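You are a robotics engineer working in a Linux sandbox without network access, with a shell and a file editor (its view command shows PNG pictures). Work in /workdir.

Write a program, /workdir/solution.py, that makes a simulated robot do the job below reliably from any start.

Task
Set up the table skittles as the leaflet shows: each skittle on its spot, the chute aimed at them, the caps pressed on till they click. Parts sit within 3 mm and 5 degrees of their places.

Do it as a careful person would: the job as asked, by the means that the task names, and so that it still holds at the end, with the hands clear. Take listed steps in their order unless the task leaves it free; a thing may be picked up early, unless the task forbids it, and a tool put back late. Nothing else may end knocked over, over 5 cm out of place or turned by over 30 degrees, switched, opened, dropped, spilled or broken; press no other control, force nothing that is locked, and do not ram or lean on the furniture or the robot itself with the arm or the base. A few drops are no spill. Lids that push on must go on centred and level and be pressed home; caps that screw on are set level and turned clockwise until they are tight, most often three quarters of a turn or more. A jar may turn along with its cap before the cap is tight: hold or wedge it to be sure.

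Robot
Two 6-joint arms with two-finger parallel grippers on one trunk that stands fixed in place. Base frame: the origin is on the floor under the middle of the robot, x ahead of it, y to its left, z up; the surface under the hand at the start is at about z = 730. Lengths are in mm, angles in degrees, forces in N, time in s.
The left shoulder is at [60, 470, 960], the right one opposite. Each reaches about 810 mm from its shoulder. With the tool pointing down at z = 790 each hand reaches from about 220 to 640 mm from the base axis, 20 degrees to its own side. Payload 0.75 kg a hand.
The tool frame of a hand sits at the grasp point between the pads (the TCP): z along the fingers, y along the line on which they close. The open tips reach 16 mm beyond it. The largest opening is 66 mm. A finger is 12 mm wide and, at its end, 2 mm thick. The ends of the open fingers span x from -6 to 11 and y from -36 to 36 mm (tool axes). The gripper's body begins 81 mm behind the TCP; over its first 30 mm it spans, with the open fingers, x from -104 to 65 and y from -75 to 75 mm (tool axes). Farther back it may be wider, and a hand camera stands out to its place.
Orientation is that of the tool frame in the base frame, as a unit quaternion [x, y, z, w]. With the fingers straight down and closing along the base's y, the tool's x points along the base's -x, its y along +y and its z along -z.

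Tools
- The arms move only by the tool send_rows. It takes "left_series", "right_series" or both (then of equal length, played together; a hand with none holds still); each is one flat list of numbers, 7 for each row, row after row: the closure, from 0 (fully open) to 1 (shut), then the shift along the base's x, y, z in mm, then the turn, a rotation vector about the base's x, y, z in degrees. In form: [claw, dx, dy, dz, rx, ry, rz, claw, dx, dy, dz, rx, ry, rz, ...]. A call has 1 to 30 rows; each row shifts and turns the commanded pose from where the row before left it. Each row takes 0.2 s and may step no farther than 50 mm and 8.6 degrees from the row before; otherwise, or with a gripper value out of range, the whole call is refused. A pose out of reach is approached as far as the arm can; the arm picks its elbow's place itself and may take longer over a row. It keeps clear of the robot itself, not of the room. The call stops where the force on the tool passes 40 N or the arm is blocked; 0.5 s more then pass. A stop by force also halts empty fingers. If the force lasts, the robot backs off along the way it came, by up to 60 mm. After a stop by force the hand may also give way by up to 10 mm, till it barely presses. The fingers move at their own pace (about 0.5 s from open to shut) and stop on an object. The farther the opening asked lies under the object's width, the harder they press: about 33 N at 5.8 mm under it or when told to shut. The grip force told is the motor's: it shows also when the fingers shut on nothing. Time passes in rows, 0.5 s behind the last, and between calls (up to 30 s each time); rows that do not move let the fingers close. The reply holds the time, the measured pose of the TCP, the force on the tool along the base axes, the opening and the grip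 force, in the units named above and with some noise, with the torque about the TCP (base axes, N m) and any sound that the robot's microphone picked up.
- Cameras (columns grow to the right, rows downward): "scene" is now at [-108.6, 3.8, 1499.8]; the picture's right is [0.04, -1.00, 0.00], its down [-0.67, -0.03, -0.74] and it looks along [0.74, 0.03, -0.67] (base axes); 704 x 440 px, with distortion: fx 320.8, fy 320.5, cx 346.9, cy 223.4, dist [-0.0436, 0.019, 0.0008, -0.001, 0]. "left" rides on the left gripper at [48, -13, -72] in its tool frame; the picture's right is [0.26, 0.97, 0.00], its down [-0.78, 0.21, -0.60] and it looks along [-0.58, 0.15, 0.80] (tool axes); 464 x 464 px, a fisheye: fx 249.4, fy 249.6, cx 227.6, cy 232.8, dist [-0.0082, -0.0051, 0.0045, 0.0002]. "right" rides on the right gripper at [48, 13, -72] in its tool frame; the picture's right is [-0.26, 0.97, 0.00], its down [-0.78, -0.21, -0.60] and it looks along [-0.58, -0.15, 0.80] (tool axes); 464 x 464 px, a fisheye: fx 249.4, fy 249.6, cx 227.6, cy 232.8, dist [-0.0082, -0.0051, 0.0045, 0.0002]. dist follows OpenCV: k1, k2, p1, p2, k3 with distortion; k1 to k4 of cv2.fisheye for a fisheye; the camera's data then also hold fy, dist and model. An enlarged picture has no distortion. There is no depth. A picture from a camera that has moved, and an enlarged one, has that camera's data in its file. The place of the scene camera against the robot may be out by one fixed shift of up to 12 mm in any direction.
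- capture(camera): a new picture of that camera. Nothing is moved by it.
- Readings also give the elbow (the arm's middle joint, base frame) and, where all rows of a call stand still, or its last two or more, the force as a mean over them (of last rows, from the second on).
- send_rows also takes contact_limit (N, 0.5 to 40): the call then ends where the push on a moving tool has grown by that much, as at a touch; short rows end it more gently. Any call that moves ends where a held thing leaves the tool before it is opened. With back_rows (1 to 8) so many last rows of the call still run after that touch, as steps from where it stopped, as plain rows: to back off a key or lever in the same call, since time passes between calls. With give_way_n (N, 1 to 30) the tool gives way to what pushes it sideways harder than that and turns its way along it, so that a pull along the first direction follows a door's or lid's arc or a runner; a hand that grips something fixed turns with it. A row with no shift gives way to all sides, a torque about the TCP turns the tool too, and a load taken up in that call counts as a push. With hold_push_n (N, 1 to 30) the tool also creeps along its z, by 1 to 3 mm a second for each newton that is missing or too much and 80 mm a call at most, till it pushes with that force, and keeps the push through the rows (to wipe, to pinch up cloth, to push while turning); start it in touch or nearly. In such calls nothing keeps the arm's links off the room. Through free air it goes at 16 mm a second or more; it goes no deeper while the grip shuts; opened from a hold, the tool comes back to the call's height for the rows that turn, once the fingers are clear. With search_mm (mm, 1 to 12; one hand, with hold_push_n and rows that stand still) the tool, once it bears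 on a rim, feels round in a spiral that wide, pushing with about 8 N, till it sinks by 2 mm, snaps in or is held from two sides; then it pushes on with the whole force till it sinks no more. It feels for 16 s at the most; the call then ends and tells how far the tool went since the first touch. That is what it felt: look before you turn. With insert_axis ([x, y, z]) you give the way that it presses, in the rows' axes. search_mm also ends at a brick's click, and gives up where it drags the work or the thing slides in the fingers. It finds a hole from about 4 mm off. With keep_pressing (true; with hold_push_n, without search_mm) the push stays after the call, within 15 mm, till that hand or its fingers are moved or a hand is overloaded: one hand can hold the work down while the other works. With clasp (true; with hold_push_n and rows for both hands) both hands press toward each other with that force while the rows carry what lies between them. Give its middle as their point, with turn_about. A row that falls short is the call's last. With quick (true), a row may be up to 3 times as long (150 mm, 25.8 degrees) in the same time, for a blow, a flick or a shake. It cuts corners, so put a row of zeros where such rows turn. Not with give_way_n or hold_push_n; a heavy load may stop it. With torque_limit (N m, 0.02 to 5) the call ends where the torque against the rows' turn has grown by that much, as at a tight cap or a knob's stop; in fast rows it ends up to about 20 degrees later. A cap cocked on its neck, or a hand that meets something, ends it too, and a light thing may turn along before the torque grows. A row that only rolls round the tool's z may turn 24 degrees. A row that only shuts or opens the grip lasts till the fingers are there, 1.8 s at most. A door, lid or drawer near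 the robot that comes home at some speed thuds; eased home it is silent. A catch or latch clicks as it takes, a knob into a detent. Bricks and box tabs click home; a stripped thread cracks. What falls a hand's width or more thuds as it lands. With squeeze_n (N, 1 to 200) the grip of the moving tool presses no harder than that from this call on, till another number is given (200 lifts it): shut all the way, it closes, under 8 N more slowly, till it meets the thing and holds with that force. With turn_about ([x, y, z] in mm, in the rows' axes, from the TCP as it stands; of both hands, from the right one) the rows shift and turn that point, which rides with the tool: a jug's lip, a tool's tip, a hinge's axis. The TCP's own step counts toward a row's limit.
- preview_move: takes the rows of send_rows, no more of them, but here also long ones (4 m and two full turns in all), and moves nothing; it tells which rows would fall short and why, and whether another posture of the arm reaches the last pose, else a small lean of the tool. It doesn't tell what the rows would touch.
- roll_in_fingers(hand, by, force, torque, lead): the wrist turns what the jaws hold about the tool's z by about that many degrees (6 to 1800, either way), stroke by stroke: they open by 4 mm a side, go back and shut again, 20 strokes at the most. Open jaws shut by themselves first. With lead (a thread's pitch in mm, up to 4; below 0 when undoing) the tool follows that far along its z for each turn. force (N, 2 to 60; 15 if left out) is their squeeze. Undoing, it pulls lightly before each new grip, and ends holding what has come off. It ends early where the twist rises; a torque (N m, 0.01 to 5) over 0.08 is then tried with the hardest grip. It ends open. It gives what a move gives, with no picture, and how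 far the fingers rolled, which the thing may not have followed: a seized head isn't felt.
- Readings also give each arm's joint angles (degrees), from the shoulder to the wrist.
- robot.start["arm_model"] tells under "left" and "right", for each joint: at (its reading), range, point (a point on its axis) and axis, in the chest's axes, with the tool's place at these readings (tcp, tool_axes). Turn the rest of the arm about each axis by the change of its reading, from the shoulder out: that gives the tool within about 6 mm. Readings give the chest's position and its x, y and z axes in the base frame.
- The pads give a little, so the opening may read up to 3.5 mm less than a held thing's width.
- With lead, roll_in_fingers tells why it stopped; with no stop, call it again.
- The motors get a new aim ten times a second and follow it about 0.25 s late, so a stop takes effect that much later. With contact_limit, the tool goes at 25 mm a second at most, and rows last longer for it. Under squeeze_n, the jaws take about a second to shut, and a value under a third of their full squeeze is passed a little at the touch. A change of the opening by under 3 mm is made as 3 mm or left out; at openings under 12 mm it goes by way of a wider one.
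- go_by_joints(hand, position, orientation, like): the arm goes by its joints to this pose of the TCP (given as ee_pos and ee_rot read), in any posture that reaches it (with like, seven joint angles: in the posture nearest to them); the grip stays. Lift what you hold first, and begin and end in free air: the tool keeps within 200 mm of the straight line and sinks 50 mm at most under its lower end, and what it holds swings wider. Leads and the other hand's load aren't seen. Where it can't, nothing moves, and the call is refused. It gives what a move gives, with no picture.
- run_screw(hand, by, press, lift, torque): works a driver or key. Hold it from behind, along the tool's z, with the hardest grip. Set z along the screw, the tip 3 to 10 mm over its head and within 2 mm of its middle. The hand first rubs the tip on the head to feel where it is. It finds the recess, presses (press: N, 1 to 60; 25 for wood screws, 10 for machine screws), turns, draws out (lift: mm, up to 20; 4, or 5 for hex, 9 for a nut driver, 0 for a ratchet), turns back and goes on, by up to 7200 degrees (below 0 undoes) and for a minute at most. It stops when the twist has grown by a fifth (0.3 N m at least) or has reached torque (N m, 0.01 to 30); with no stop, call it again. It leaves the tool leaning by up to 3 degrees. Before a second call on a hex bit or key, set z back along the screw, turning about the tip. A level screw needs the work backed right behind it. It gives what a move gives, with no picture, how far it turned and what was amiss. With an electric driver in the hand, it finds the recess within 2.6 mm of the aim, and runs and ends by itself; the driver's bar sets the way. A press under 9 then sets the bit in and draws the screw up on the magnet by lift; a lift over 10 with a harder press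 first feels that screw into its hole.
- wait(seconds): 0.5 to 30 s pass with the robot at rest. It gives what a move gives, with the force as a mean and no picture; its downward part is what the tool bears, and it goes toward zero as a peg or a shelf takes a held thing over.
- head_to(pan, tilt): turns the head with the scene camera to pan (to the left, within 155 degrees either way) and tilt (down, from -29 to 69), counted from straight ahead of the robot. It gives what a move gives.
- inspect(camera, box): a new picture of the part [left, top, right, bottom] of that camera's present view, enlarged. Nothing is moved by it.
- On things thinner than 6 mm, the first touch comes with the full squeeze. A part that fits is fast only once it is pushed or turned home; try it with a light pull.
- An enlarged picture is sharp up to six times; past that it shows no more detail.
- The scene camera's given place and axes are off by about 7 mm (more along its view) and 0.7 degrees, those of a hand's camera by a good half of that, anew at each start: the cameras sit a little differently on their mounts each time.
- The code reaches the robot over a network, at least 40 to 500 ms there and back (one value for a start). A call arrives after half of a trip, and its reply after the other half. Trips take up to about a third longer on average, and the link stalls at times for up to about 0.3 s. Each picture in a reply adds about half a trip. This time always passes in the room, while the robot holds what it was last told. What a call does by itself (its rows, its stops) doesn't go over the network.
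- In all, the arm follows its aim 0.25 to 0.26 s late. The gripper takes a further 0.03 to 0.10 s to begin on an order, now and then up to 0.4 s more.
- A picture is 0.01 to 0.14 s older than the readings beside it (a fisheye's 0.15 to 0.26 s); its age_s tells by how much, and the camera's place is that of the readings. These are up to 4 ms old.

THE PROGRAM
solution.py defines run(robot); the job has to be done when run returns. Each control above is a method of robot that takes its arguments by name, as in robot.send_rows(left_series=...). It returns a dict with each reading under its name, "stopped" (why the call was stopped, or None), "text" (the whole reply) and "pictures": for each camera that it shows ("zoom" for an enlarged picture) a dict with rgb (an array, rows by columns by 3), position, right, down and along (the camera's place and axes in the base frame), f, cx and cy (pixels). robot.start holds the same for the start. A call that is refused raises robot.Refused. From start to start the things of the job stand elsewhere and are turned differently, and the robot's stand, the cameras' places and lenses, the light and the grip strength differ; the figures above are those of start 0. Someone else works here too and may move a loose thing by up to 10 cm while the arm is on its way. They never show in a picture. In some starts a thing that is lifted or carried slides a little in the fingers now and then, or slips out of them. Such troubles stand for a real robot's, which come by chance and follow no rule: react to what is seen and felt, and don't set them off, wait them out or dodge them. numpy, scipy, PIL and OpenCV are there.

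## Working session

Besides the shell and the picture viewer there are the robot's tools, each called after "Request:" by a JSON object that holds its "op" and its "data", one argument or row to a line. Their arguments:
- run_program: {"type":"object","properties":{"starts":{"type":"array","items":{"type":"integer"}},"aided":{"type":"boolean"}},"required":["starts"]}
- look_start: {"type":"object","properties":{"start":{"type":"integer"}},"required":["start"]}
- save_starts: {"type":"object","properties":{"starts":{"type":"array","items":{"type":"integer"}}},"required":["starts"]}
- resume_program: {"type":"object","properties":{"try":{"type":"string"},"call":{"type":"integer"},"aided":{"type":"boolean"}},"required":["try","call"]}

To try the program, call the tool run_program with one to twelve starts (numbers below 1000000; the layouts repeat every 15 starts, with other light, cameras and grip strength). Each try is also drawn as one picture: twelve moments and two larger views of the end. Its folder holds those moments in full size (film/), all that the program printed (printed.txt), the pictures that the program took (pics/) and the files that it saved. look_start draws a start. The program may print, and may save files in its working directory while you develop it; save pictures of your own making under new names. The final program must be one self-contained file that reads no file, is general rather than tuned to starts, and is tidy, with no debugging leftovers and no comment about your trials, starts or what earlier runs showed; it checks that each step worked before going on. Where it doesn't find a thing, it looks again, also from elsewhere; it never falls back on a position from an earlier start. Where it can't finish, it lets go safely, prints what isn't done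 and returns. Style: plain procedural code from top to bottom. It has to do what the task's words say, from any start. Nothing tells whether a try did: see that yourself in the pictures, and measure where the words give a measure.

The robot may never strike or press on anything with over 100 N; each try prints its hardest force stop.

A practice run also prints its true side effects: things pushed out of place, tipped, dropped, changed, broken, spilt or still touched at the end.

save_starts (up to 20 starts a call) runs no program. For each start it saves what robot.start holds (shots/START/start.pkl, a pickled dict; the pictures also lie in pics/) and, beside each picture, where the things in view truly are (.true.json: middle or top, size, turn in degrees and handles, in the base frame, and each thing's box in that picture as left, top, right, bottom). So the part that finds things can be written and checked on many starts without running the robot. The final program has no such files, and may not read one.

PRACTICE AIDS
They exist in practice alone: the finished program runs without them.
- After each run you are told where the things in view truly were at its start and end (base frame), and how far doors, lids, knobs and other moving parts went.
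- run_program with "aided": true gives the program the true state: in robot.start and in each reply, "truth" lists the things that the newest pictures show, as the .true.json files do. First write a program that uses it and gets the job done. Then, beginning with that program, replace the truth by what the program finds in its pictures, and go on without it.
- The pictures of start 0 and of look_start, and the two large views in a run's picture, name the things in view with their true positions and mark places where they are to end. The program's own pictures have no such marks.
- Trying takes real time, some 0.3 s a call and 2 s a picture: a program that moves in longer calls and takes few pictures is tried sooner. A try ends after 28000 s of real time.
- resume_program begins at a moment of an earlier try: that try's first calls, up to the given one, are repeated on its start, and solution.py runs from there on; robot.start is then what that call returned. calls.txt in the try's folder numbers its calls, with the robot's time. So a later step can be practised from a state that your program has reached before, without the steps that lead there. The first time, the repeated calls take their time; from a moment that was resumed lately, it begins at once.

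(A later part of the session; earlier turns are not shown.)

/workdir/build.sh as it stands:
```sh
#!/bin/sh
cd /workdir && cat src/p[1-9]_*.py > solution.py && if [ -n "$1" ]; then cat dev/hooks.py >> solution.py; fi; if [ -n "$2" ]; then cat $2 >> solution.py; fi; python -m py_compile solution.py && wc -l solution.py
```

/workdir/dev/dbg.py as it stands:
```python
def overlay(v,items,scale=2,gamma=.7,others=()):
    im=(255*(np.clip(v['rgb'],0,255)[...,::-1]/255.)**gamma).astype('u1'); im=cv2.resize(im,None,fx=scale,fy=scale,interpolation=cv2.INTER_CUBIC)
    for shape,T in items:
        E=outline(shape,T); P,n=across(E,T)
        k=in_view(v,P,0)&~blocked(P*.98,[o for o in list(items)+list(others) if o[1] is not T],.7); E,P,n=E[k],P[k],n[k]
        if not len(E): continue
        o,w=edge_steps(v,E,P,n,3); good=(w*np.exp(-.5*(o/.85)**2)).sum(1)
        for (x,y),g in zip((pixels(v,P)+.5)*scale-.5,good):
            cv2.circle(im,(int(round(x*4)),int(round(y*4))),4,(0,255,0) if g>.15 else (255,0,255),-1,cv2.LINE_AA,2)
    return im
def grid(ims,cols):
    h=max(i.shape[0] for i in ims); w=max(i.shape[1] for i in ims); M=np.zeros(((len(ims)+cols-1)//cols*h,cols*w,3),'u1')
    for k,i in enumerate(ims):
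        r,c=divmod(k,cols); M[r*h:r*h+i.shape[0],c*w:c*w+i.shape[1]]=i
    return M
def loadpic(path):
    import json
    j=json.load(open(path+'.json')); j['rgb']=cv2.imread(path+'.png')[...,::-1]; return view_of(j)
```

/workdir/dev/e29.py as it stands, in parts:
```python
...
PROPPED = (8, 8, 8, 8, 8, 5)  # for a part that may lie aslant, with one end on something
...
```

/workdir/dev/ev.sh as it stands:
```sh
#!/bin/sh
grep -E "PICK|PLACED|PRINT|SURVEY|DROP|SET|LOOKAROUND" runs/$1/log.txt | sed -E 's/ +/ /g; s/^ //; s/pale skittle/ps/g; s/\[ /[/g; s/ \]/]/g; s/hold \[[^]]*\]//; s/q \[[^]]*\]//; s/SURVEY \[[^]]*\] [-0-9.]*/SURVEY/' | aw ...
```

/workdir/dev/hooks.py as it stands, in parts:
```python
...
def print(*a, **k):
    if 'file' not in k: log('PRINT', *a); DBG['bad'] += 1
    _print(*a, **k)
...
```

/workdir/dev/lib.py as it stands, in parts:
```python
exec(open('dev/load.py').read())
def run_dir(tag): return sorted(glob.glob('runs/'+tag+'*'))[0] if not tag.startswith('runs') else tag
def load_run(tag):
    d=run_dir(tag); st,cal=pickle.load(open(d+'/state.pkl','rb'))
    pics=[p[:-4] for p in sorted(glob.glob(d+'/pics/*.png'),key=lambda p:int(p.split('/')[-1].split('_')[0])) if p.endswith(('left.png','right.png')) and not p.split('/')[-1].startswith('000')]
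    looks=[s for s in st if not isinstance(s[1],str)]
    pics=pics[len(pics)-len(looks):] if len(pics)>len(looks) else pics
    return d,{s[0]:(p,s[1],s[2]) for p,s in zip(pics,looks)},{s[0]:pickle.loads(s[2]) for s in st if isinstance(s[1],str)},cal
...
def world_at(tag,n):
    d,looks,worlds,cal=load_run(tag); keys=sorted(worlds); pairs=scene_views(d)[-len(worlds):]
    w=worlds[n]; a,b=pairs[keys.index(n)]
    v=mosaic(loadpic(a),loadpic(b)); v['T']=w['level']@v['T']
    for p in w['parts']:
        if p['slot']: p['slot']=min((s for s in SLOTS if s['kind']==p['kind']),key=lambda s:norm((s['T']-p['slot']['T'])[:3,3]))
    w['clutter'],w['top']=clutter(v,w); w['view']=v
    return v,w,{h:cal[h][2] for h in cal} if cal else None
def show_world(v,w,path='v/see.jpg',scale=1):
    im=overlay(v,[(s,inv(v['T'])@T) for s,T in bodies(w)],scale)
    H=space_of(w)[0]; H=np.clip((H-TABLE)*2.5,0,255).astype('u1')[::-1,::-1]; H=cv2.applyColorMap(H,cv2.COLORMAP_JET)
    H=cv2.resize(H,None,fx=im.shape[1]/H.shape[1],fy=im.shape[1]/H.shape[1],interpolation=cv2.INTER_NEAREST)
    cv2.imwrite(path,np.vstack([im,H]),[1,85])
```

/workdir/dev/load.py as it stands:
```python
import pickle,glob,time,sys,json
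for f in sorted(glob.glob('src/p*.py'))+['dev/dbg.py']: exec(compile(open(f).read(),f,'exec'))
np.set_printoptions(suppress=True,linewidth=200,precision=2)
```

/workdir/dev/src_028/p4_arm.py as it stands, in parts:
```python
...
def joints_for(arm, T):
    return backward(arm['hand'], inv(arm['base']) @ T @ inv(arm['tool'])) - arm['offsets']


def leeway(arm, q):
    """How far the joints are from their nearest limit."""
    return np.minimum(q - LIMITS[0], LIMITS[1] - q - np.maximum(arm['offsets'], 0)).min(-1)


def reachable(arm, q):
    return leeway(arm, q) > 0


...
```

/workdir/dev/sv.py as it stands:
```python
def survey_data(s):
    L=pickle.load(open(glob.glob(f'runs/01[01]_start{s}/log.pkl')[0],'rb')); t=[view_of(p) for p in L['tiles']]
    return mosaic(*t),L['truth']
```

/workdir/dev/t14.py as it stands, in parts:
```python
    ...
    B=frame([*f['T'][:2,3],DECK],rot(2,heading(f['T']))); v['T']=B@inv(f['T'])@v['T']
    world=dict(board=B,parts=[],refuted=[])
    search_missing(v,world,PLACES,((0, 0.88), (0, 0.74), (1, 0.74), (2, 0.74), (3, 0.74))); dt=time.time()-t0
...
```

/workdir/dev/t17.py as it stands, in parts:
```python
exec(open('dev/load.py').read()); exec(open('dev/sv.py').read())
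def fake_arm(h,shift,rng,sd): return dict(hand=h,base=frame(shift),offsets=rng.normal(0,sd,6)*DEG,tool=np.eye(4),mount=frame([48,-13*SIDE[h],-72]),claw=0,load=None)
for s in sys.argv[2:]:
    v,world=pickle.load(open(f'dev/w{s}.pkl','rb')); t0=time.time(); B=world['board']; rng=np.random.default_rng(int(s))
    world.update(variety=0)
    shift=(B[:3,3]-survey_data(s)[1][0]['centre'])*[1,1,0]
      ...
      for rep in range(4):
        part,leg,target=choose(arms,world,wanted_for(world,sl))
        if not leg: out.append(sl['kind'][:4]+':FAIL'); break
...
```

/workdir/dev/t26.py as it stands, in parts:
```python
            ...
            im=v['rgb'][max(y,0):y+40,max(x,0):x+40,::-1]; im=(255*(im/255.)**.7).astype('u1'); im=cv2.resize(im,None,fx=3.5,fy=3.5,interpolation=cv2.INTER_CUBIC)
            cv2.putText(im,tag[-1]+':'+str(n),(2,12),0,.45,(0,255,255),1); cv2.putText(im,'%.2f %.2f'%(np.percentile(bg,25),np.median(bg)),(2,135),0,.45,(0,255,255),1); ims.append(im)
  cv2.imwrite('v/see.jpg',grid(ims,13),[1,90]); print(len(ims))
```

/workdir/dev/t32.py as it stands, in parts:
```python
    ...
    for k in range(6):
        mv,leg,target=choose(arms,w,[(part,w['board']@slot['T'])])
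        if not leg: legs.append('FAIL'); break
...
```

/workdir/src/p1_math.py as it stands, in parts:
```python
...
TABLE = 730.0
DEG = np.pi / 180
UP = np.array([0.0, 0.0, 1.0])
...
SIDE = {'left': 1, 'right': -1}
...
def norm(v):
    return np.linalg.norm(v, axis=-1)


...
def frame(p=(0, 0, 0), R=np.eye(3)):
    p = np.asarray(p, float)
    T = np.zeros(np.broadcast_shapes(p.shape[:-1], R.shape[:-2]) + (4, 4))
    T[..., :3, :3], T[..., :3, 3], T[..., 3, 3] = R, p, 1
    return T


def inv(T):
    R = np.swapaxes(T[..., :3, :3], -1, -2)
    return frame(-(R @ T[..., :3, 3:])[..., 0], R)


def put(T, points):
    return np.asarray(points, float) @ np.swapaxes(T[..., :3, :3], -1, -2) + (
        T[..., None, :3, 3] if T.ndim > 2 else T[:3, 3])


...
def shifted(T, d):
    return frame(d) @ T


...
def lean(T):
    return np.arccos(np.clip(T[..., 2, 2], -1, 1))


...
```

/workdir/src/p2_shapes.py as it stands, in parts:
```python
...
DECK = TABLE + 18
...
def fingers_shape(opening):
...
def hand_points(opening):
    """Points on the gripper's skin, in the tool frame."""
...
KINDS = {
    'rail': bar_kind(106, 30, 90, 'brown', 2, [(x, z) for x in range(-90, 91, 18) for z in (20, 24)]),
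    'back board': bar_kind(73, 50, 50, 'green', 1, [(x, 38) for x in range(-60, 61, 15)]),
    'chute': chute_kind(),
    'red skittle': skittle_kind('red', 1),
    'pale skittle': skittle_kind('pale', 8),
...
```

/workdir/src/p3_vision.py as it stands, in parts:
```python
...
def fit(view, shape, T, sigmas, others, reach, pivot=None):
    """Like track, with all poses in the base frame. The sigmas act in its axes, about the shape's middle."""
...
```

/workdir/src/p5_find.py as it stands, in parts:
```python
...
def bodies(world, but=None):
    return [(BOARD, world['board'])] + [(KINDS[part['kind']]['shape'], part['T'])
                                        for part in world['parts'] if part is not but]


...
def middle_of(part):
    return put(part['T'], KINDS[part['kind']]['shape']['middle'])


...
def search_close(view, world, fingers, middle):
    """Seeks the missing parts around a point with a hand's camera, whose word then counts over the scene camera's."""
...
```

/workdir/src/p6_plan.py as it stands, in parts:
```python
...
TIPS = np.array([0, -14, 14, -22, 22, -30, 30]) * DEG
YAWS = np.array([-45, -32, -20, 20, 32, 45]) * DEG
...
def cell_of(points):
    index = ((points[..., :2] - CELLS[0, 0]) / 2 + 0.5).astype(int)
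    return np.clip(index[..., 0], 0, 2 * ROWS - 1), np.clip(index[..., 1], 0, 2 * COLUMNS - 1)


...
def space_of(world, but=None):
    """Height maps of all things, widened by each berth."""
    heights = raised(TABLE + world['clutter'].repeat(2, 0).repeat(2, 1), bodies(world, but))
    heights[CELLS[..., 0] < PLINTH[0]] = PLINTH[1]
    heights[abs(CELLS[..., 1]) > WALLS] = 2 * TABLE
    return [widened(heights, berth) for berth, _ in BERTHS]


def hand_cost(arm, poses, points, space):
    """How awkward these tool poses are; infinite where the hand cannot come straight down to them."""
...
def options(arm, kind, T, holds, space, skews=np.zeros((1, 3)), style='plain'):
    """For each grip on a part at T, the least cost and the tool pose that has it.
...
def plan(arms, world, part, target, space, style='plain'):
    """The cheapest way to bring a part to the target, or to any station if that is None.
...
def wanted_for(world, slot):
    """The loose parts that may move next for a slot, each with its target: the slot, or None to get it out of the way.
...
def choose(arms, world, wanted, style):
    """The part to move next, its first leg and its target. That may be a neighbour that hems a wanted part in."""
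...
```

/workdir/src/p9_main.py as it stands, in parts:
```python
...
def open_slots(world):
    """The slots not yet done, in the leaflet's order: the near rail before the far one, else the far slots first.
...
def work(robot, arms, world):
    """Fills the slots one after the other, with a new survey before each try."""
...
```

```bash
cd /workdir && export OMP_NUM_THREADS=1 OPENBLAS_NUM_THREADS=1 && sed -i "s/choose(arms,world,wanted_for(world,sl))/choose(arms,world,wanted_for(world,sl),'plain')/; s/world.update(variety=0)/world.update(variety=0,tries=[])/" dev/t17.py && sed -i "s/world=dict(board=B,parts=\[\],refuted=\[\])/world=dict(board=B,parts=[],refuted=[],view=v)/" dev/t14.py && sed -i "s/mv,leg,target=choose(arms,w,\[(part,w\['board'\]@slot\['T'\])\])/mv,leg,target=next((r for r in (choose(arms,w,[(part,w['board']@slot['T'])],st) for st in ('plain','narrow','crosswise')) if r[1]),(None,None,None))/" dev/t32.py && cat > dev/t83.py <<'EOF'
# plays the planner on from a run's world
exec(open('dev/lib.py').read())
def play(w,arms,steps=30):
    for k in range(steps):
        slots=open_slots(w)
        if not slots: return print('done')
        slot=slots[0]; w['tries'].append(id(slot)); wanted=wanted_for(w,slot); t=time.time()
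        for style in ('plain','narrow','crosswise'):
            part,leg,target=choose(arms,w,wanted,style)
            if leg: break
        else: return print('FAIL',slot['kind'],[(p['kind'],middle_of(p).round()) for p,_ in wanted])
        start=middle_of(part).round(); n=0; part['slot']=None
        while leg:
            part['T']=leg['to']; n+=1
            if leg['arrives']: part['slot']=slot; break
            leg=None if target is None else plan(arms,w,part,target,space_of(w,part))[1]
        print(slot['kind'],'<-',part['kind'],start,style,n,'legs','placed' if part['slot'] else middle_of(part).round(),'%.0fs'%(time.time()-t),flush=True)
def add(tag,w,n,aim):
    d,looks,worlds,cal=load_run(tag); p,T,items=looks[n]; vv=loadpic(p); vv['T']=T
    search_close(vv,w,(fingers_shape(items[0][1]),T@items[0][2]),np.array([*aim,730]))
case=sys.argv[1]
if case=='149':
    v,w,arms=world_at('028_start149',1200); add('028_start149',w,1236,(500,-60)); w['tries']=[]; play(w,arms,16)
if case=='153':
    v,w,arms=world_at('028_start153',1604); w['tries']=[]; play(w,arms)
if case=='147':
    v,w,arms=world_at('028_start147',249); add('028_start147',w,286,(500,-250)); w['tries']=[]; play(w,arms,3)
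if case=='146':
    v,w,arms=world_at('028_start146',132); w['tries']=[]; play(w,arms,3)
EOF
(for c in 149 146; do echo == $c; python dev/t83.py $c; done > /tmp/a.txt 2>&1 & for c in 153 147; do echo == $c; python dev/t83.py $c; done > /tmp/b.txt 2>&1; wait); cat /tmp/a.txt /tmp/b.txt
```

```text
== 149
pale skittle <- pale skittle [ 557. -205.  784.] narrow 1 legs [265.  -0. 766.] 6s
pale skittle <- pale skittle [ 586. -175.  784.] narrow 1 legs [310.   0. 766.] 5s
pale skittle <- pale skittle [ 528. -119.  784.] narrow 1 legs [355.   0. 766.] 4s
pale skittle <- pale skittle [ 556. -146.  784.] narrow 1 legs [400.  -0. 766.] 3s
pale skittle <- pale skittle [ 576. -158.  757.] narrow 3 legs placed 5s
pale skittle <- pale skittle [400.  -0. 766.] plain 1 legs placed 0s
pale skittle <- pale skittle [355.   0. 766.] plain 1 legs placed 0s
pale skittle <- pale skittle [310.   0. 766.] plain 1 legs placed 0s
pale skittle <- pale skittle [265.  -0. 766.] plain 1 legs placed 0s
ball <- ball [ 361. -217.  744.] plain 1 legs placed 0s
ball <- ball [ 491. -353.  744.] plain 1 legs placed 0s
done
== 146
FAIL rail [('rail', array([641.,  62., 739.]))]
== 153
ball <- pale skittle [ 570. -222.  784.] plain 1 legs [265.   0. 766.] 2s
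ball <- pale skittle [ 571. -166.  784.] plain 1 legs [310.   0. 766.] 2s
ball <- ball [ 567. -196.  762.] plain 1 legs placed 0s
pale skittle <- pale skittle [310.   0. 766.] plain 1 legs placed 0s
pale skittle <- pale skittle [265.   0. 766.] plain 1 legs placed 0s
done
== 147
rail <- rail [ 516. -135.  756.] plain 2 legs placed 3s
rail <- rail [634. 106. 745.] plain 2 legs placed 5s
cap <- cap [ 278. -237.  739.] plain 1 legs placed 0s
```

```bash
cd /workdir && export OMP_NUM_THREADS=1 OPENBLAS_NUM_THREADS=1 && cat > dev/t81.py <<'EOF'
exec(open('dev/lib.py').read())
v,w,arms=world_at('028_start146',132)
part=[p for p in w['parts'] if p['kind']=='rail' and not p['slot']][0]
about=KINDS['rail']; space=space_of(w,part); print(put(part['T'],[(-106,0,15),(106,0,15)]),w['board'][:3,3])
noclut={**w,'clutter':0*w['clutter']}; nothing={**noclut,'parts':[part]}; noboard={**nothing,'board':frame((300,-500,DECK))}
for name,ww in (('all',w),('no clutter',noclut),('no parts',nothing),('no board',noboard)):
  space=space_of(ww,part)
  for style in ('plain','narrow','crosswise'):
    for sk in ([np.outer(YAWS,UP)] if style=='crosswise' else [np.zeros((1,3)),np.outer(TIPS,part['T'][:3,0])]):
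      c=[options(arm,'rail',part['T'],about['grips'],space,sk,style)[0] for arm in arms.values()]
      print(name,style,len(sk),[(int(np.isfinite(x).sum()),float(x.min().round(1))) for x in c])
show_world(v,w)
EOF
python dev/t81.py
```

```text
[[638.6  -43.61 739.09]
 [644.19 168.32 739.13]] [516.65 -64.64 748.  ]
all plain 1 [(0, inf), (0, inf)]
all plain 7 [(0, inf), (0, inf)]
all narrow 1 [(0, inf), (0, inf)]
all narrow 7 [(0, inf), (0, inf)]
all crosswise 6 [(0, inf), (0, inf)]
no clutter plain 1 [(0, inf), (0, inf)]
no clutter plain 7 [(0, inf), (0, inf)]
no clutter narrow 1 [(0, inf), (0, inf)]
no clutter narrow 7 [(0, inf), (0, inf)]
no clutter crosswise 6 [(0, inf), (0, inf)]
no parts plain 1 [(0, inf), (0, inf)]
no parts plain 7 [(0, inf), (0, inf)]
no parts narrow 1 [(0, inf), (0, inf)]
no parts narrow 7 [(0, inf), (0, inf)]
no parts crosswise 6 [(0, inf), (0, inf)]
no board plain 1 [(0, inf), (0, inf)]
no board plain 7 [(0, inf), (0, inf)]
no board narrow 1 [(0, inf), (0, inf)]
no board narrow 7 [(0, inf), (0, inf)]
no board crosswise 6 [(17, 2.1), (0, inf)]
```

View /workdir/v/see.jpg

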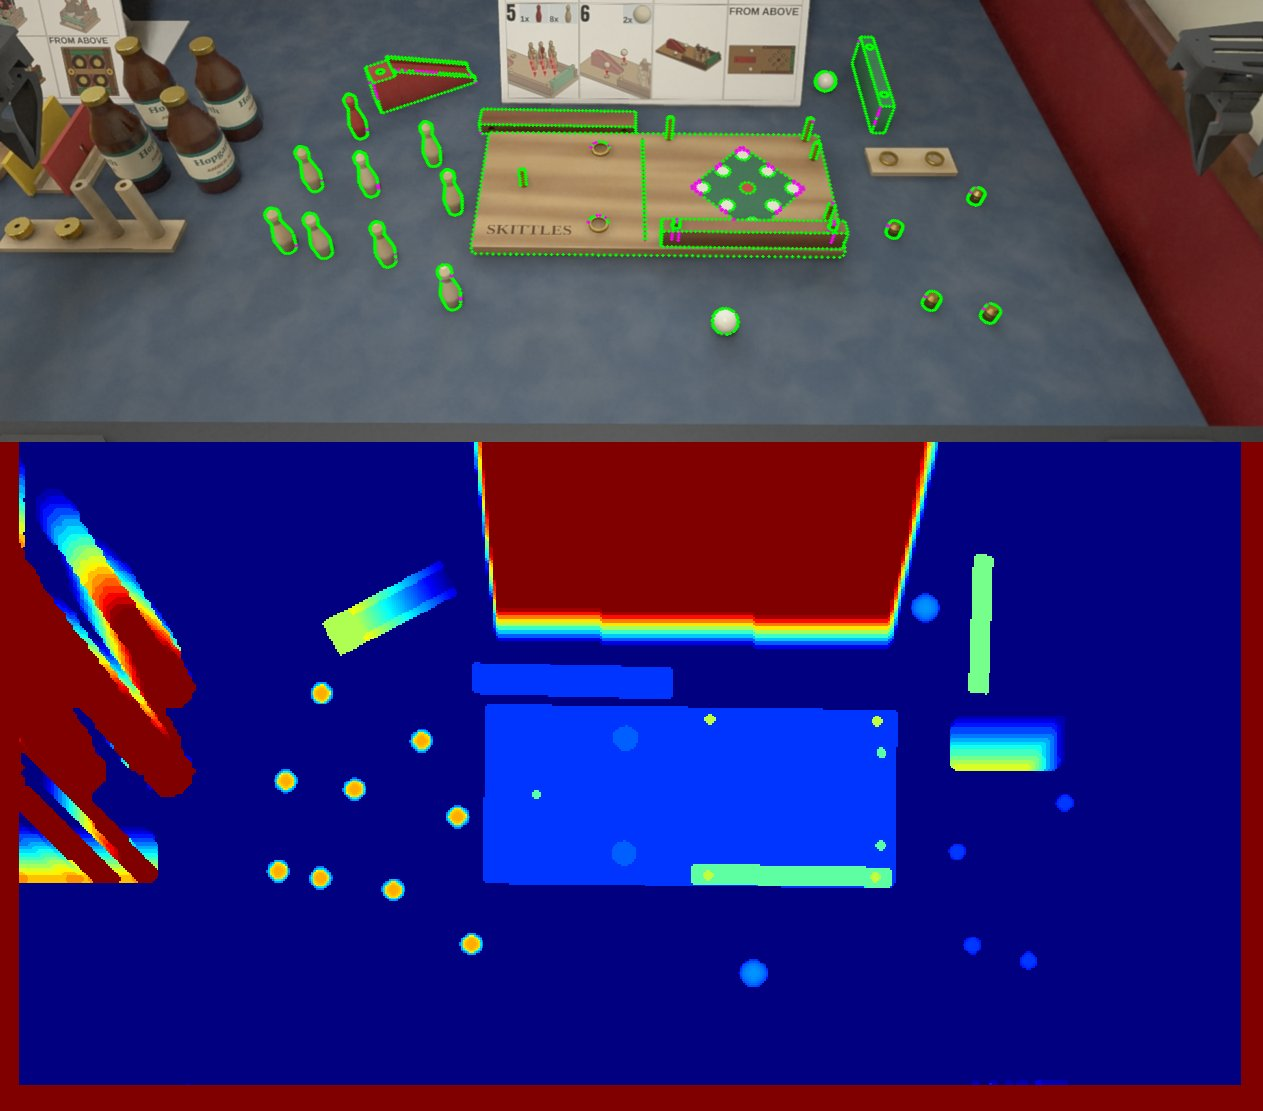

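```bash
cd /workdir && export OMP_NUM_THREADS=1 OPENBLAS_NUM_THREADS=1 && sed -n 1,75p src/p4_arm.py; cat > dev/t81.py <<'EOF'
exec(open('dev/lib.py').read())
for n in (124,132):
  v,w,arms=world_at('028_start146',n); arm=arms['left']
  part=[p for p in w['parts'] if p['kind']=='rail' and not p['slot']][0]
  about=KINDS['rail']; space=space_of(w,part); print(put(part['T'],[(-106,0,15),(106,0,15)]))
  poses=(part['T']@about['turns'][:,None]@about['jaws'][1]['grips']).reshape(-1,4,4); poses=poses[poses[:,2,2]<-.5]
  q=joints_for(arm,poses); l=leeway(arm,q)/DEG; up=reachable(arm,joints_for(arm,shifted(poses,90*UP)))
  for i in np.argsort(-np.nan_to_num(l,nan=-99))[:8]: print(poses[i,:3,3].round(),poses[i,:3,2],(q[i]/DEG).round(),'%.1f'%l[i],up[i],hand_cost(arm,poses[[i]],hand_points(48),space))
EOF
python dev/t81.py
```

```text
# ---------------------------------------------------------------- the arm

UPPER_ARM, FOREARM, HAND = np.array([60.0, 0, 300]), 300.0, 199.7
FLANGE = rot(1, np.pi / 2)
LIMITS = np.array([(-171, -29, 23, -171, 14, -172), (171, 69.6, 171, 171, 123, 172)]) * DEG
SLACK = np.array([0.08, 1.05, 0.3, 0.05, 0.1, 0.05]) * DEG  # the lead that overcomes each joint's friction
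SAG = np.array([0, 1.1, 0.3, 0, 0, 0]) * DEG
STIFFNESS = np.array([300, 300, 400, 180, 180, 180]) * 1000.0  # N mm per radian
PARKING = {hand: frame((300, 480 * side, 1050), DOWN) for hand, side in SIDE.items()}


def shoulder(hand):
    return np.array([60.0, 470.0 * SIDE[hand], 960.0])


def forward(hand, q):
    """The tool's pose, as the robot reads it, at the joint angles q."""
    R = rot(2, q[..., 0]) @ rot(1, q[..., 1])
    p = shoulder(hand) + R @ UPPER_ARM
    R = R @ rot(1, q[..., 2] - np.pi / 2)
    p = p + R[..., 0] * FOREARM
    R = R @ rot(0, q[..., 3]) @ rot(1, q[..., 4]) @ rot(0, q[..., 5])
    return frame(p + R[..., 0] * HAND, R @ FLANGE)


def backward(hand, T):
    """The joint angles for read poses of the tool; the arm is stretched where they are out of reach."""
    wrist = T[..., :3, 3] - T[..., :3, 2] * HAND - shoulder(hand)
    waist, out, upper = np.arctan2(wrist[..., 1], wrist[..., 0]), norm(wrist[..., :2]), norm(UPPER_ARM)
    cosine = (upper ** 2 + norm(wrist) ** 2 - FOREARM ** 2) / (2 * upper * norm(wrist))
    first = np.arctan2(out, wrist[..., 2]) - np.arccos(np.clip(cosine, -1, 1))
    second = np.arctan2(out - upper * np.sin(first), wrist[..., 2] - upper * np.cos(first))
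    lift = first - np.arctan2(UPPER_ARM[0], UPPER_ARM[2])
    M = np.swapaxes(rot(2, waist) @ rot(1, second - np.pi / 2), -1, -2) @ T[..., :3, :3] @ FLANGE.T
    return np.stack([waist, lift, second - lift, np.arctan2(M[..., 1, 0], -M[..., 2, 0]),
                     np.arccos(np.clip(M[..., 0, 0], -1, 1)), np.arctan2(M[..., 0, 1], M[..., 0, 2])], -1)


def tool_pose(arm, q):
    """Where the tool truly is at the joint readings q."""
    return arm['base'] @ forward(arm['hand'], q + arm['offsets']) @ arm['tool']


def joints_for(arm, T):
    return backward(arm['hand'], inv(arm['base']) @ T @ inv(arm['tool'])) - arm['offsets']


def leeway(arm, q):
    """How far the joints are from their nearest limit."""
    return np.minimum(q - LIMITS[0], LIMITS[1] - q - np.maximum(arm['offsets'], 0)).min(-1)


def reachable(arm, q):
    return leeway(arm, q) > 0


def read_pose(reply, hand):
    return frame(reply[hand + '_ee_pos'], Rotation.from_quat(reply[hand + '_ee_rot']).as_matrix())


def take_reading(arm, reply):
    hand = arm['hand']
    arm['q'] = backward(hand, read_pose(reply, hand))
    arm['opening'], arm['force'] = reply[hand + '_opening'], np.array(reply[hand + '_wrist_force'])


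def see_fingers(view, arm):
    """The true place of a hand's camera comes from the picture that shows the open fingers best."""
    fingers, prior = fingers_shape(arm['opening']), spread((3, 3, 3, 0.4, 0.4, 0.4), arm['given'])
    for shift in lattice(*[(-5, 0, 5)] * 3):
        found = track(view, fingers, inv(arm['given']) @ frame(shift), prior, [], 6)
        if found['share'] > arm['sure']:
            arm.update(mount=inv(found['T']), sure=found['share'])
[[661.74 -65.99 739.  ]
 [664.56 145.99 739.  ]]
[662. -48. 752.] [ 0.    0.14 -0.99] [ -42.   80.   11.    8.   95. -133.] -11.6 False [inf]
[662. -54. 752.] [ 0. -0. -1.] [-41.  79.  11.   1.  90.  48.] -11.6 False [inf]
[662. -52. 752.] [ 0.   -0.14 -0.99] [-39.  80.  11.  -5.  85.  50.] -11.6 False [inf]
[662.  -9. 751.] [ 0.   -0.14 -0.99] [ -37.   80.   11.   -5.   85. -127.] -11.6 False [inf]
[662. -19. 751.] [ 0.    0.14 -0.99] [-40.  80.  11.   7.  95.  49.] -11.6 False [inf]
[662. -18. 752.] [ 0. -0. -1.] [-39.  79.  11.   1.  90.  50.] -11.6 False [inf]
[662. -12. 752.] [ 0.    0.14 -0.99] [ -40.   80.   11.    8.   95. -131.] -11.6 False [inf]
[663.  44. 752.] [ 0. -0. -1.] [ -35.   79.   11.    2.   90. -126.] -11.6 False [inf]
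[[638.6  -43.61 739.09]
 [644.19 168.32 739.13]]
[639. -24. 752.] [ 0.  0. -1.] [ -40.   79.   11.    2.   90. -130.] -11.6 False [inf]
[639. -34. 751.] [ 0.01  0.29 -0.96] [-44.  80.  11.  14. 101.  47.] -11.6 False [inf]
[639. -36. 749.] [ 0.02  0.42 -0.91] [-45.  81.  11.  20. 106.  46.] -11.6 False [inf]
[639. -33. 751.] [ 0.01  0.14 -0.99] [-42.  80.  11.   7.  95.  48.] -11.6 False [inf]
[640.   6. 753.] [ 0.   -0.14 -0.99] [-37.  80.  11.  -5.  85.  54.] -11.6 False [inf]
[640.   3. 751.] [ 0.01  0.14 -0.99] [-40.  80.  11.   8.  95.  50.] -11.6 False [inf]
[640.   9. 753.] [ 0.01  0.29 -0.96] [ -42.   80.   11.   15.  100. -131.] -11.6 False [inf]
[640.  12. 752.] [ 0.  0. -1.] [ -38.   79.   11.    2.   90. -128.] -11.6 False [inf]
```

```bash
cd /workdir && export OMP_NUM_THREADS=1 OPENBLAS_NUM_THREADS=1 && cat > dev/t81.py <<'EOF'
exec(open('dev/lib.py').read())
v,w,arms=world_at('028_start146',132); arm=arms['left']
part=[p for p in w['parts'] if p['kind']=='rail' and not p['slot']][0]
about=KINDS['rail']; space=space_of(w,part)
for op in (66,58,52,46):
    opening_for=lambda j,s:op
    print(op,[float(options(arm,'rail',part['T'],about['grips'],space,np.outer([y],UP),'x')[0].min().round(1)) for y in YAWS])
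EOF
python dev/t81.py; (python dev/t14.py 0 1 2 3 4 5 6 7 > /tmp/a.txt 2>&1 & python dev/t14.py 8 9 10 11 12 13 14 > /tmp/b.txt 2>&1; wait); cut -c1-110 /tmp/a.txt /tmp/b.txt;  (python dev/t17.py 2 0 1 2 3 4 5 6 7 > /tmp/a.txt 2>&1 & python dev/t17.py 2 8 9 10 11 12 13 14 > /tmp/b.txt 2>&1; wait); cut -c1-170 /tmp/a.txt /tmp/b.txt
```

```text
66 [inf, inf, inf, inf, inf, inf]
58 [inf, inf, inf, inf, inf, inf]
52 [inf, inf, inf, inf, inf, inf]
46 [inf, inf, inf, inf, inf, inf]
0 t 17 board 0.88 miss [] [] shift [ 7.35 16.34] raw dev 2.2 affine res 1.1 minshare 0.92 [[269, -251], [387, 
1 t 16 board 0.89 miss [] [] shift [-1.52 -6.73] raw dev 1.4 affine res 0.8 minshare 0.90 [[373, -408], [422, 
2 t 17 board 0.87 miss [] [] shift [-15.3    0.33] raw dev 3.8 affine res 1.2 minshare 0.96 [[298, -524], [322
3 t 16 board 0.87 miss [] [] shift [-5.36 -2.97] raw dev 5.9 affine res 1.2 minshare 0.78 [[256, -394], [484, 
4 t 17 board 0.86 miss [] [] shift [11.33  3.47] raw dev 2.3 affine res 0.6 minshare 0.96 [[425, -427], [487, 
5 t 16 board 0.90 miss [] [] shift [-4.94 -2.04] raw dev 2.4 affine res 1.4 minshare 0.82 [[300, -351], [474, 
6 t 16 board 0.90 miss [] [] shift [-0.14  6.86] raw dev 5.1 affine res 1.3 minshare 0.92 [[373, -355], [518, 
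7 t 15 board 0.87 miss [] [] shift [  8.01 -18.98] raw dev 8.2 affine res 0.8 minshare 0.61 [[344, -228], [530
8 t 16 board 0.87 miss [] [] shift [-6.92  0.62] raw dev 2.4 affine res 0.8 minshare 0.92 [[346, -355], [428, 
9 t 16 board 0.89 miss [] [] shift [-7.94 12.75] raw dev 2.1 affine res 0.7 minshare 0.96 [[342, -504], [378, 
10 t 16 board 0.89 miss [] [] shift [5.   1.65] raw dev 6.1 affine res 1.0 minshare 0.86 [[374, -515], [432, -
11 t 17 board 0.89 miss [] [] shift [-4.81  5.32] raw dev 3.2 affine res 1.3 minshare 0.97 [[345, -424], [361,
12 t 15 board 0.92 miss [] [] shift [-11.08 -10.22] raw dev 8.7 affine res 0.9 minshare 0.94 [[254, -255], [38
13 t 16 board 0.89 miss [] [] shift [-5.23  3.21] raw dev 2.7 affine res 0.9 minshare 0.82 [[383, -393], [544,
14 t 16 board 0.87 miss [] [] shift [-8.01 -0.65] raw dev 2.3 affine res 1.0 minshare 0.95 [[296, -363], [354,
0 21s [[-0.0, 1.0], [2.0, -1.0]] rail:6.3/2
1 20s [[2.0, 1.0], [1.0, 1.0]] rail:7.5/2
2 7s [[-1.0, -1.0], [2.0, 1.0]] rail:3.4/1 rail:3.5/1
3 19s [[-5.0, 1.0], [-0.0, -2.0]] rail:7.5/2 chut:2.7/1
4 24s [[-0.0, 3.0], [0.0, -3.0]] rail:6.2/2 chut:3.0/2
5 7s [[-3.0, -0.0], [-2.0, 1.0]] 
6 18s [[4.0, -5.0], [3.0, 1.0]] rail:4.0/2
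7 18s [[1.0, -1.0], [3.0, -1.0]] rail:6.1/2
8 18s [[-3.0, -3.0], [2.0, 2.0]] rail:3.6/2
9 16s [[0.0, -3.0], [1.0, -1.0]] rail:4.6/2
10 13s [[-1.0, -2.0], [2.0, 1.0]] rail:5.0/1 chut:6.0/1
11 17s [[3.0, 2.0], [-0.0, 1.0]] rail:5.0/2 ball:2.5/1
12 16s [[2.0, 1.0], [-3.0, -0.0]] rail:3.4/2 cap:3.9/1
13 22s [[-6.0, 2.0], [0.0, -1.0]] AWAY pale:0.3/1 rail:5.2/2 chut:3.1/1
14 19s [[-2.0, -3.0], [1.0, 2.0]] rail:5.2/2
```

```bash
cd /workdir && for d in runs/02[3-7]_start*; do awk -v r=$(basename $d) '/PICK/{n++; p=$0} /PRINT.*(not where|otherwise|slipped|left the to|slid in)/{sub(/hold.*/,"",p); gsub(/ +/," ",p); m=$0; sub(/.*PRINT/,"",m); print r, "pick#" n, p, substr(m,1,60)}' $d/log.txt; done | cut -c1-150; ls -d runs/02[3-7]_start* | wc -l
```

```text
023_start100 pick#2  110 335 PICK rail left [606.6 62.2 745. ]   the left arm was stopped: stopped in row 8 (left hand): the
023_start100 pick#3  125 372 PICK rail right [588.2 48.2 745.1]   the right arm was stopped: stopped in row 11 (right hand): 
023_start100 pick#4  143 421 PICK rail right [614.3 -12.6 739. ]   the rail is not where it was seen
023_start100 pick#8  241 667 PICK cap right [ 310.4 -373.8 739.2]   the right arm was stopped: stopped in row 7 (right hand): t
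023_start100 pick#9  257 704 PICK cap right [ 369.9 -164.7 757.2]   the cap lies otherwise than it seemed
023_start104 pick#6  339 737 PICK cap right [ 306. -359.7 739.2]   the right arm was stopped: stopped in row 5 (right hand): t
023_start104 pick#8  425 890 PICK chute left [698.7 305.1 761.6]   the left arm was stopped: stopped in row 13 (left hand): th
023_start104 pick#17  748 1560 PICK pale skittle right [265. -0.2 766. ]   the right arm was stopped: stopped in row 27 (right hand): 
023_start99 pick#4  176 504 PICK cap right [ 477.1 -358.8 739.2]   the cap is not where it was seen
025_start103 pick#8  321 724 PICK chute left [715.3 303.5 761.6]   the chute has slid in the fingers
025_start103 pick#11  425 942 PICK pale skittle right [376.3 45.6 766. ]   the pale skittle is not where it was seen
025_start103 pick#12  435 974 PICK pale skittle right [376.3 45.6 766. ]   the pale skittle is not where it was seen
025_start103 pick#13  443 1005 PICK pale skittle right [376.3 45.6 766. ]   the pale skittle is not where it was seen
025_start103 pick#14  481 1171 PICK pale skittle right [376.4 45.2 766.1]   the pale skittle is not where it was seen
025_start105 pick#2  115 325 PICK rail left [661.9 51.7 745. ]   the rail is not where it was seen
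025_start107 pick#2  108 329 PICK rail right [ 766.8 -423.9 745. ]   the rail is not where it was seen
025_start111 pick#2  108 353 PICK rail left [651.5 68.8 745. ]   the left arm was stopped: stopped in row 11 (left hand): th
025_start113 pick#4  199 509 PICK cap right [ 443. -376. 739.2]   the cap is not where it was seen
026_start129 pick#21  688 1476 PICK pale skittle right [303.5 207.4 766. ]   the pale skittle is not where it was seen
026_start129 pick#22  700 1508 PICK pale skittle right [303.4 206.3 766.3]   the pale skittle is not where it was seen
026_start133 pick#8  329 745 PICK chute left [695.6 314.4 761.6]   the chute has slid in the fingers
027_start134 pick#10  403 1005 PICK pale skittle right [394.8 41.6 766. ]   the pale skittle is not where it was seen
027_start134 pick#16  533 1339 PICK pale skittle right [264.2 -0. 766. ]   the pale skittle is not where it was seen
027_start134 pick#17  541 1361 PICK pale skittle right [264.4 1.4 766. ]   the pale skittle is not where it was seen
027_start134 pick#25  733 1861 PICK pale skittle right [264.9 -0. 766. ]   the pale skittle is not where it was seen
027_start134 pick#28  804 2032 PICK pale skittle right [264.7 0.6 766. ]   the pale skittle is not where it was seen
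027_start134 pick#34 1006 2671 PICK pale skittle right [ 553.2 -373.4 739.5]   the pale skittle is not where it was seen
027_start139 pick#11  428 1069 PICK pale skittle right [368.6 138.6 766. ]   the pale skittle is not where it was seen
027_start140 pick#2  110 340 PICK rail right [646.7 -77.4 745. ]   the rail is not where it was seen
027_start140 pick#3  118 367 PICK rail right [577.8 -88.3 744.7]   the rail is not where it was seen
027_start143 pick#8  393 996 PICK cap right [ 298.9 -280.3 739.2]   the cap is not where it was seen
027_start145 pick#8  305 730 PICK chute left [746.9 354.3 761.6]   the left arm was stopped: stopped in row 14 (left hand): th
37
```

```bash
cd /workdir && export OMP_NUM_THREADS=1 OPENBLAS_NUM_THREADS=1 && cat > dev/t84.py <<'EOF'
# Monte Carlo: the part of the n-th pick is moved by 30..100 mm; can it still be gripped?
exec(open('dev/load.py').read()); exec(open('dev/sv.py').read())
def fake_arm(h,shift,rng,sd): return dict(hand=h,base=frame(shift),offsets=rng.normal(0,sd,6)*DEG,tool=np.eye(4),mount=frame([48,-13*SIDE[h],-72]),claw=0,load=None)
def first(arms,w,part):
    kind=part['kind']; about=KINDS[kind]; space=space_of(w,part)
    for style in ('plain','narrow','crosswise'):
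        tips = TIPS if lean(part['T']) < 0.1 and not about['round'] else [0]
        skews = np.outer(YAWS, UP) if style == 'crosswise' else np.outer(tips, part['T'][:3, 0])
        if any(np.isfinite(options(arm,kind,part['T'],about['grips'],space,skews,style)[0]).any() for arm in arms.values()): return style
out=[]
for s in sys.argv[2:]:
    v,world=pickle.load(open(f'dev/w{s}.pkl','rb')); B=world['board']; rng=np.random.default_rng(int(s))
    world.update(variety=0,tries=[]); shift=(B[:3,3]-survey_data(s)[1][0]['centre'])*[1,1,0]
    line=[]
    for k,sl in enumerate(open_slots(world)[:8]):
        arms={h:fake_arm(h,shift,rng,1.5) for h in SIDE}
        part=min((p for p in world['parts'] if p['kind']==sl['kind'] and not p['slot']),key=lambda p:plan(arms,world,p,B@sl['T'],space_of(world,p))[0])
        if k in (1,2,3,4,5,6,7):
            T0=part['T']; H=space_of(world,part)[1]; res=[]; pts=KINDS[part['kind']]['shape']['edges'][:,:3] if len(KINDS[part['kind']]['shape']['edges']) else np.zeros((1,3))
            for i in range(400):
                a=rng.uniform(0,6.28); T=shifted(T0,rng.uniform(30,100)*np.array([np.cos(a),np.sin(a),0]))
                if H[cell_of(put(T,pts))].max()>TABLE+1: continue
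                part['T']=T; arms={h:fake_arm(h,shift,rng,1.5) for h in SIDE}; st=first(arms,world,part)
                if not st:
                    lone={**world,'parts':[p for p in world['parts'] if p['slot'] or p is part]}; st=first(arms,lone,part) and 'cleared'
                res.append(st)
                if not st: out.append((s,part['kind'],T,world,arms))
                if len(res)>=int(sys.argv[1])//(1 if k==1 else 4): break
            if None in res or k==1: line.append('%s%s %d/%d'%(part['kind'][:4],T0[:2,3].round().astype(int),res.count(None),len(res)))
        part.update(T=B@sl['T'],slot=sl)
    print(s,' '.join(line),flush=True)
EOF
(python dev/t84.py 24 0 1 2 3 4 5 6 7 > /tmp/a.txt 2>&1 & python dev/t84.py 24 8 9 10 11 12 13 14 > /tmp/b.txt 2>&1; wait); cut -c1-170 /tmp/a.txt /tmp/b.txt
```

```text
0 rail[663  71] 3/24 chut[742 394] 2/6
1 rail[654  65] 0/24
2 rail[ 757 -409] 11/24
3 rail[736 313] 6/24
4 rail[659  69] 0/24 chut[745 381] 2/6
5 rail[635 -78] 0/24
6 rail[649  68] 0/24
7 rail[638  17] 0/24 chut[691 256] 2/6
8 rail[647  80] 0/24
9 rail[653  67] 4/24
10 rail[603  64] 0/24 chut[757 353] 3/6
11 rail[655  61] 2/24
12 rail[618  79] 0/24 chut[670 286] 1/6
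13 rail[651  77] 3/24 chut[703 310] 1/6
14 rail[652  55] 3/24 back[ 733 -443] 1/6
```

```bash
cd /workdir && export OMP_NUM_THREADS=1 OPENBLAS_NUM_THREADS=1; cat > dev/body_n.py <<'EOF'
def resumed(robot, arms, world):
    global open_slots
    full = open_slots; start = len(full(world))
    open_slots = lambda w: full(w) if len(full(w)) > start - 2 else []
    work(robot, arms, world)
EOF
python dev/mkresume.py 028_start147 95 dev/body_n.py && ./build.sh dev dev/_resume.py; sed -n '93,97p' runs/028_start147/calls.txt | cut -c1-100
```

```text
1980 solution.py
93 308.3 s go_by_joints
94 308.4 s inspect
95 308.5 s inspect
96 340.7 s send_rows
97 343.3 s send_rows
```

Request:
{"op": "resume_program", "data": {
  "try": "028_start147",
  "call": 95
}}

```text
start 147: the program ran to its end; ended at 5504 s after 836 calls; force stops 0; side effects: none; picture: runs/029_start147/film.png
truly, at the start (base frame, mm): skittle board middle [415.0, -60.0, 759.0], turned -92.0 degrees; side rail middle [629.0, 91.0, 745.0], turned -95.0 degrees; side rail middle [567.0, -158.0, 745.0], turned -104.0 degrees; green back board middle [394.0, -490.0, 755.0], turned 2.0 degrees; red chute middle [678.0, 298.0, 762.0], turned 63.0 degrees; pale skittle middle [576.0, 142.0, 766.0], turned 106.0 degrees; pale skittle middle [343.0, 237.0, 766.0], turned -78.0 degrees; pale skittle middle [508.0, 307.0, 766.0], turned -89.0 degrees; pale skittle middle [549.0, 200.0, 766.0], turned -88.0 degrees; red skittle middle [503.0, 221.0, 766.0], turned -106.0 degrees; pale skittle middle [576.0, 276.0, 766.0], turned -107.0 degrees; pale skittle middle [443.0, 205.0, 766.0], turned -102.0 degrees; pale skittle middle [461.0, 262.0, 766.0], turned -14.0 degrees; pale skittle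 middle [293.0, 207.0, 766.0], turned -38.0 degrees; cream ball middle [748.0, -459.0, 744.0], turned -177.0 degrees; cream ball middle [573.0, -501.0, 744.0], turned -135.0 degrees
truly, at the end (base frame, mm): skittle board middle [415.0, -60.0, 759.0], turned -92.0 degrees; side rail middle [328.0, -167.0, 763.0], turned -92.0 degrees; side rail middle [509.0, -149.0, 757.0], turned -123.0 degrees; green back board middle [394.0, -490.0, 755.0], turned 2.0 degrees; red chute middle [678.0, 298.0, 762.0], turned 63.0 degrees; pale skittle middle [576.0, 142.0, 766.0], turned 106.0 degrees; pale skittle middle [343.0, 237.0, 766.0], turned -78.0 degrees; pale skittle middle [508.0, 307.0, 766.0], turned -89.0 degrees; pale skittle middle [549.0, 200.0, 766.0], turned -88.0 degrees; red skittle middle [503.0, 221.0, 766.0], turned -106.0 degrees; pale skittle middle [576.0, 276.0, 766.0], turned -107.0 degrees; pale skittle middle [443.0, 205.0, 766.0], turned -102.0 degrees; pale skittle middle [461.0, 262.0, 766.0], turned -14.0 degrees; pale skittle middle [293.0, 207.0, 766.0], turned -38.0 degrees; cream ball middle [748.0, -459.0, 744.0], turned -177.0 degrees; cream ball middle [573.0, -501.0, 744.0], turned -135.0 degrees
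no rail is to be seen
no rail is to be seen
no rail is within reach
no rail is to be seen
no rail is to be seen
no rail is to be seen
no rail is to be seen
no rail is to be seen
no rail is to be seen
no rail is to be seen
no rail is to be seen
no rail is to be seen
no rail is to be seen
no rail is to be seen
no rail is to be seen
the fingers do not get round the rail
not done: rail, cap, cap, cap, cap, chute, back board, pale skittle, pale skittle, pale skittle, pale skittle, red skittle, pale skittle, pale skittle, pale skittle, pale skittle, ball, ball
```

```bash
cd /workdir; dev/ev.sh 029_start147 0 2000 | cut -c1-120 | head -60; grep -n "do not get round" -B14 runs/029_start147/log.txt | sed -E 's/ +/ /g' | cut -c1-120
```

```text
99 310 SURVEY missing ['rail'] fallen [] filled 0
99 310 PICK rail left [634.3 106.3 745.]  tilt 16 tip -14  -> [335.3 -155.8 748.] True
131 394 PLACED rail [-0.6 -0.5 0.] yaw -0.2
136 407 SURVEY missing ['rail'] fallen [] filled 1
136 407 LOOKAROUND
186 739 PRINT no rail is to be seen
188 739 SURVEY missing ['rail'] fallen [] filled 1
188 739 LOOKAROUND
238 1060 PRINT no rail is to be seen
240 1060 SURVEY missing ['rail'] fallen [] filled 1
240 1060 LOOKAROUND
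288 1388 PRINT no rail is within reach
290 1388 SURVEY missing ['rail'] fallen [] filled 1
290 1388 LOOKAROUND
340 1726 PRINT no rail is to be seen
342 1726 SURVEY missing ['rail'] fallen [] filled 1
342 1726 LOOKAROUND
392 2054 PRINT no rail is to be seen
394 2054 SURVEY missing ['rail'] fallen [] filled 1
394 2054 LOOKAROUND
444 2379 PRINT no rail is to be seen
446 2379 SURVEY missing ['rail'] fallen [] filled 1
446 2379 LOOKAROUND
496 2695 PRINT no rail is to be seen
498 2695 SURVEY missing ['rail'] fallen [] filled 1
498 2695 LOOKAROUND
548 3026 PRINT no rail is to be seen
550 3026 SURVEY missing ['rail'] fallen [] filled 1
550 3026 LOOKAROUND
600 3371 PRINT no rail is to be seen
602 3371 SURVEY missing ['rail'] fallen [] filled 1
602 3371 LOOKAROUND
652 3708 PRINT no rail is to be seen
654 3708 SURVEY missing ['rail'] fallen [] filled 1
654 3708 LOOKAROUND
704 4042 PRINT no rail is to be seen
706 4042 SURVEY missing ['rail'] fallen [] filled 1
706 4042 LOOKAROUND
756 4374 PRINT no rail is to be seen
758 4374 SURVEY missing ['rail'] fallen [] filled 1
758 4374 LOOKAROUND
808 4721 PRINT no rail is to be seen
810 4721 SURVEY missing ['rail'] fallen [] filled 1
810 4721 LOOKAROUND
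860 5063 PRINT no rail is to be seen
862 5063 SURVEY missing ['rail'] fallen [] filled 1
862 5063 LOOKAROUND
912 5401 PRINT no rail is to be seen
914 5401 SURVEY missing ['rail'] fallen [] filled 1
914 5401 LOOKAROUND
920 5463 PICK rail left [343.4 46.5 747.7]  tilt 36 tip -1  -> [272.5 13. 836.] False
926 5491 PRINT the fingers do not get round the rail
931 5504 SURVEY missing ['rail'] fallen [] filled 1
931 5504 PRINT not done: rail, cap, cap, cap, cap, chute, back board, ps, ps, ps, ps, red skittle, ps, ps, ps, ps, ball,
428- 925 5488 fit rail share 0.80 sight 0.31 n 27 [-0.1 1.3 0.1] [ 0.1 0.5 -0.1]
429- 925 5488 fit rail share 0.86 sight 0.55 n 52 [-0. 0.6 -1. ] [ 0.2 -0.4 -0.1]
430- 925 5488 fit rail share 0.88 sight 0.56 n 55 [ 0.1 -1.6 0.4] [-1.4 -0.7 -0. ]
431- 925 5488 fit rail share 0.75 sight 0.77 n 64 [-0.1 -3. 0.8] [-2. 0. -0.1]
432- 925 5488 fit rail share 0.83 sight 0.67 n 62 [-0.4 -3.5 0.3] [-2. 2.1 0. ]
433- 925 5488 fit rail share 0.79 sight 0.80 n 70 [-0. -1. -0.] [-2.2 0.8 0.1]
434- 925 5488 fit rail share 0.79 sight 0.81 n 71 [ 0.3 -4.7 -1. ] [-2.7 -2.8 -0. ]
435- 925 5488 fit rail share 0.83 sight 0.71 n 65 [-0.5 1. 0.5] [-2.8 4.8 0.3]
436- 925 5488 fit rail share 0.82 sight 0.76 n 60 [ 0.2 2. -1. ] [-3.9 0.1 0.3]
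437- 925 5488 fit rail share 0.79 sight 0.76 n 58 [ 0.1 -2.2 -1.4] [-5. -0.1 0.4]
438- 925 5488 fit rail share 0.82 sight 0.62 n 49 [-0. 0.2 -2.8] [-4.1 0.6 0.3]
439- 925 5488 fit rail share 0.76 sight 0.61 n 45 [-0.1 0.2 -3.5] [-3.6 0.8 0.3]
440- 925 5488 fit rail share 0.77 sight 0.57 n 42 [-0.3 3. -4.3] [-3.6 1.6 0.4]
441- 926 5491 lower 29 miss [ 5.2 -3.4 12.4] rot 1.7 F [-5.9 7.9 17.6]
442: 926 5491 PRINT the fingers do not get round the rail
```

```bash
cd /workdir && export OMP_NUM_THREADS=1 OPENBLAS_NUM_THREADS=1; cat > dev/t85.py <<'EOF'
exec(open('dev/lib.py').read())
tag='029_start147'; d,looks,worlds,cal=load_run(tag)
v,w,arms=world_at(tag,136); sh=KINDS['rail']['shape']
v0,w0,_=world_at('028_start147',249); d0,l0,_,_=load_run('028_start147'); p,T,items=l0[286]; vv=loadpic(p); vv['T']=T
search_close(vv,w0,(fingers_shape(items[0][1]),T@items[0][2]),np.array([500,-250,730])); R=w0['parts'][-1]['T']
print(put(R,[(-106,0,15),(106,0,15)]))
f=fit(v,sh,R,PROPPED,bodies(w),6); print('scene',f['share'],put(f['T'],[(-106,0,15),(106,0,15)]))
ims=[overlay(v,[(sh,inv(v['T'])@f['T'])],1)[:464,400:864]]
for n in [n for n in sorted(looks) if 136<n<188]:
    p,T,items=looks[n]; vv=loadpic(p); vv['T']=T; fing=(fingers_shape(items[0][1]),T@items[0][2])
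    aim=T[:3,3]+T[:3,2]*(TABLE-T[2,3])/T[2,2]
    if norm(aim[:2]-R[:2,3])<230:
        f=fit(vv,sh,R,PROPPED,[*bodies(w),fing],8); print(n,aim[:2].round(),'%.2f %.2f'%(f['share'],f['sight']),put(f['T'],sh['middle']).round(),f['T'][2,:3])
        ims.append(overlay(vv,[(sh,inv(T)@f['T'])],1))
ims[0]=cv2.resize(ims[0],(464,464))
cv2.imwrite('v/see.jpg',grid(ims,3),[1,88])
EOF
python dev/t85.py
```

```text
[[ 459.44 -223.66  771.  ]
 [ 572.07  -46.42  741.94]]
scene 1.0 [[ 459.8  -223.58  771.46]
 [ 573.13  -46.98  741.2 ]]
146 [499.  60.] 0.95 1.00 [ 517. -135.  757.] [-0.16  0.97 -0.19]
163 [329. -60.] 0.00 0.00 [ 516. -135.  756.] [-0.14  0.97 -0.22]
166 [ 331. -249.] 0.00 0.00 [ 516. -135.  756.] [-0.14  0.97 -0.22]
171 [496. -62.] 0.96 0.29 [ 516. -136.  756.] [-0.15  0.96 -0.22]
173 [ 497. -253.] 0.00 0.00 [ 516. -135.  756.] [-0.14  0.97 -0.22]
179 [669. -63.] 1.00 0.05 [ 515. -137.  756.] [-0.13  0.96 -0.23]
181 [ 669. -249.] 0.99 0.56 [ 514. -131.  751.] [-0.17  0.9  -0.4 ]Traceback (most recent call last):
  File "/workdir/dev/t85.py", line 15, in <module>
    ims[0]=cv2.resize(ims[0],(464,464))
           ~~~~~~~~~~^^^^^^^^^^^^^^^^^^
cv2.error: OpenCV(4.12.0) /io/opencv/modules/imgproc/src/resize.cpp:4208: error: (-215:Assertion failed) !ssize.empty() in function 'resize'
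```

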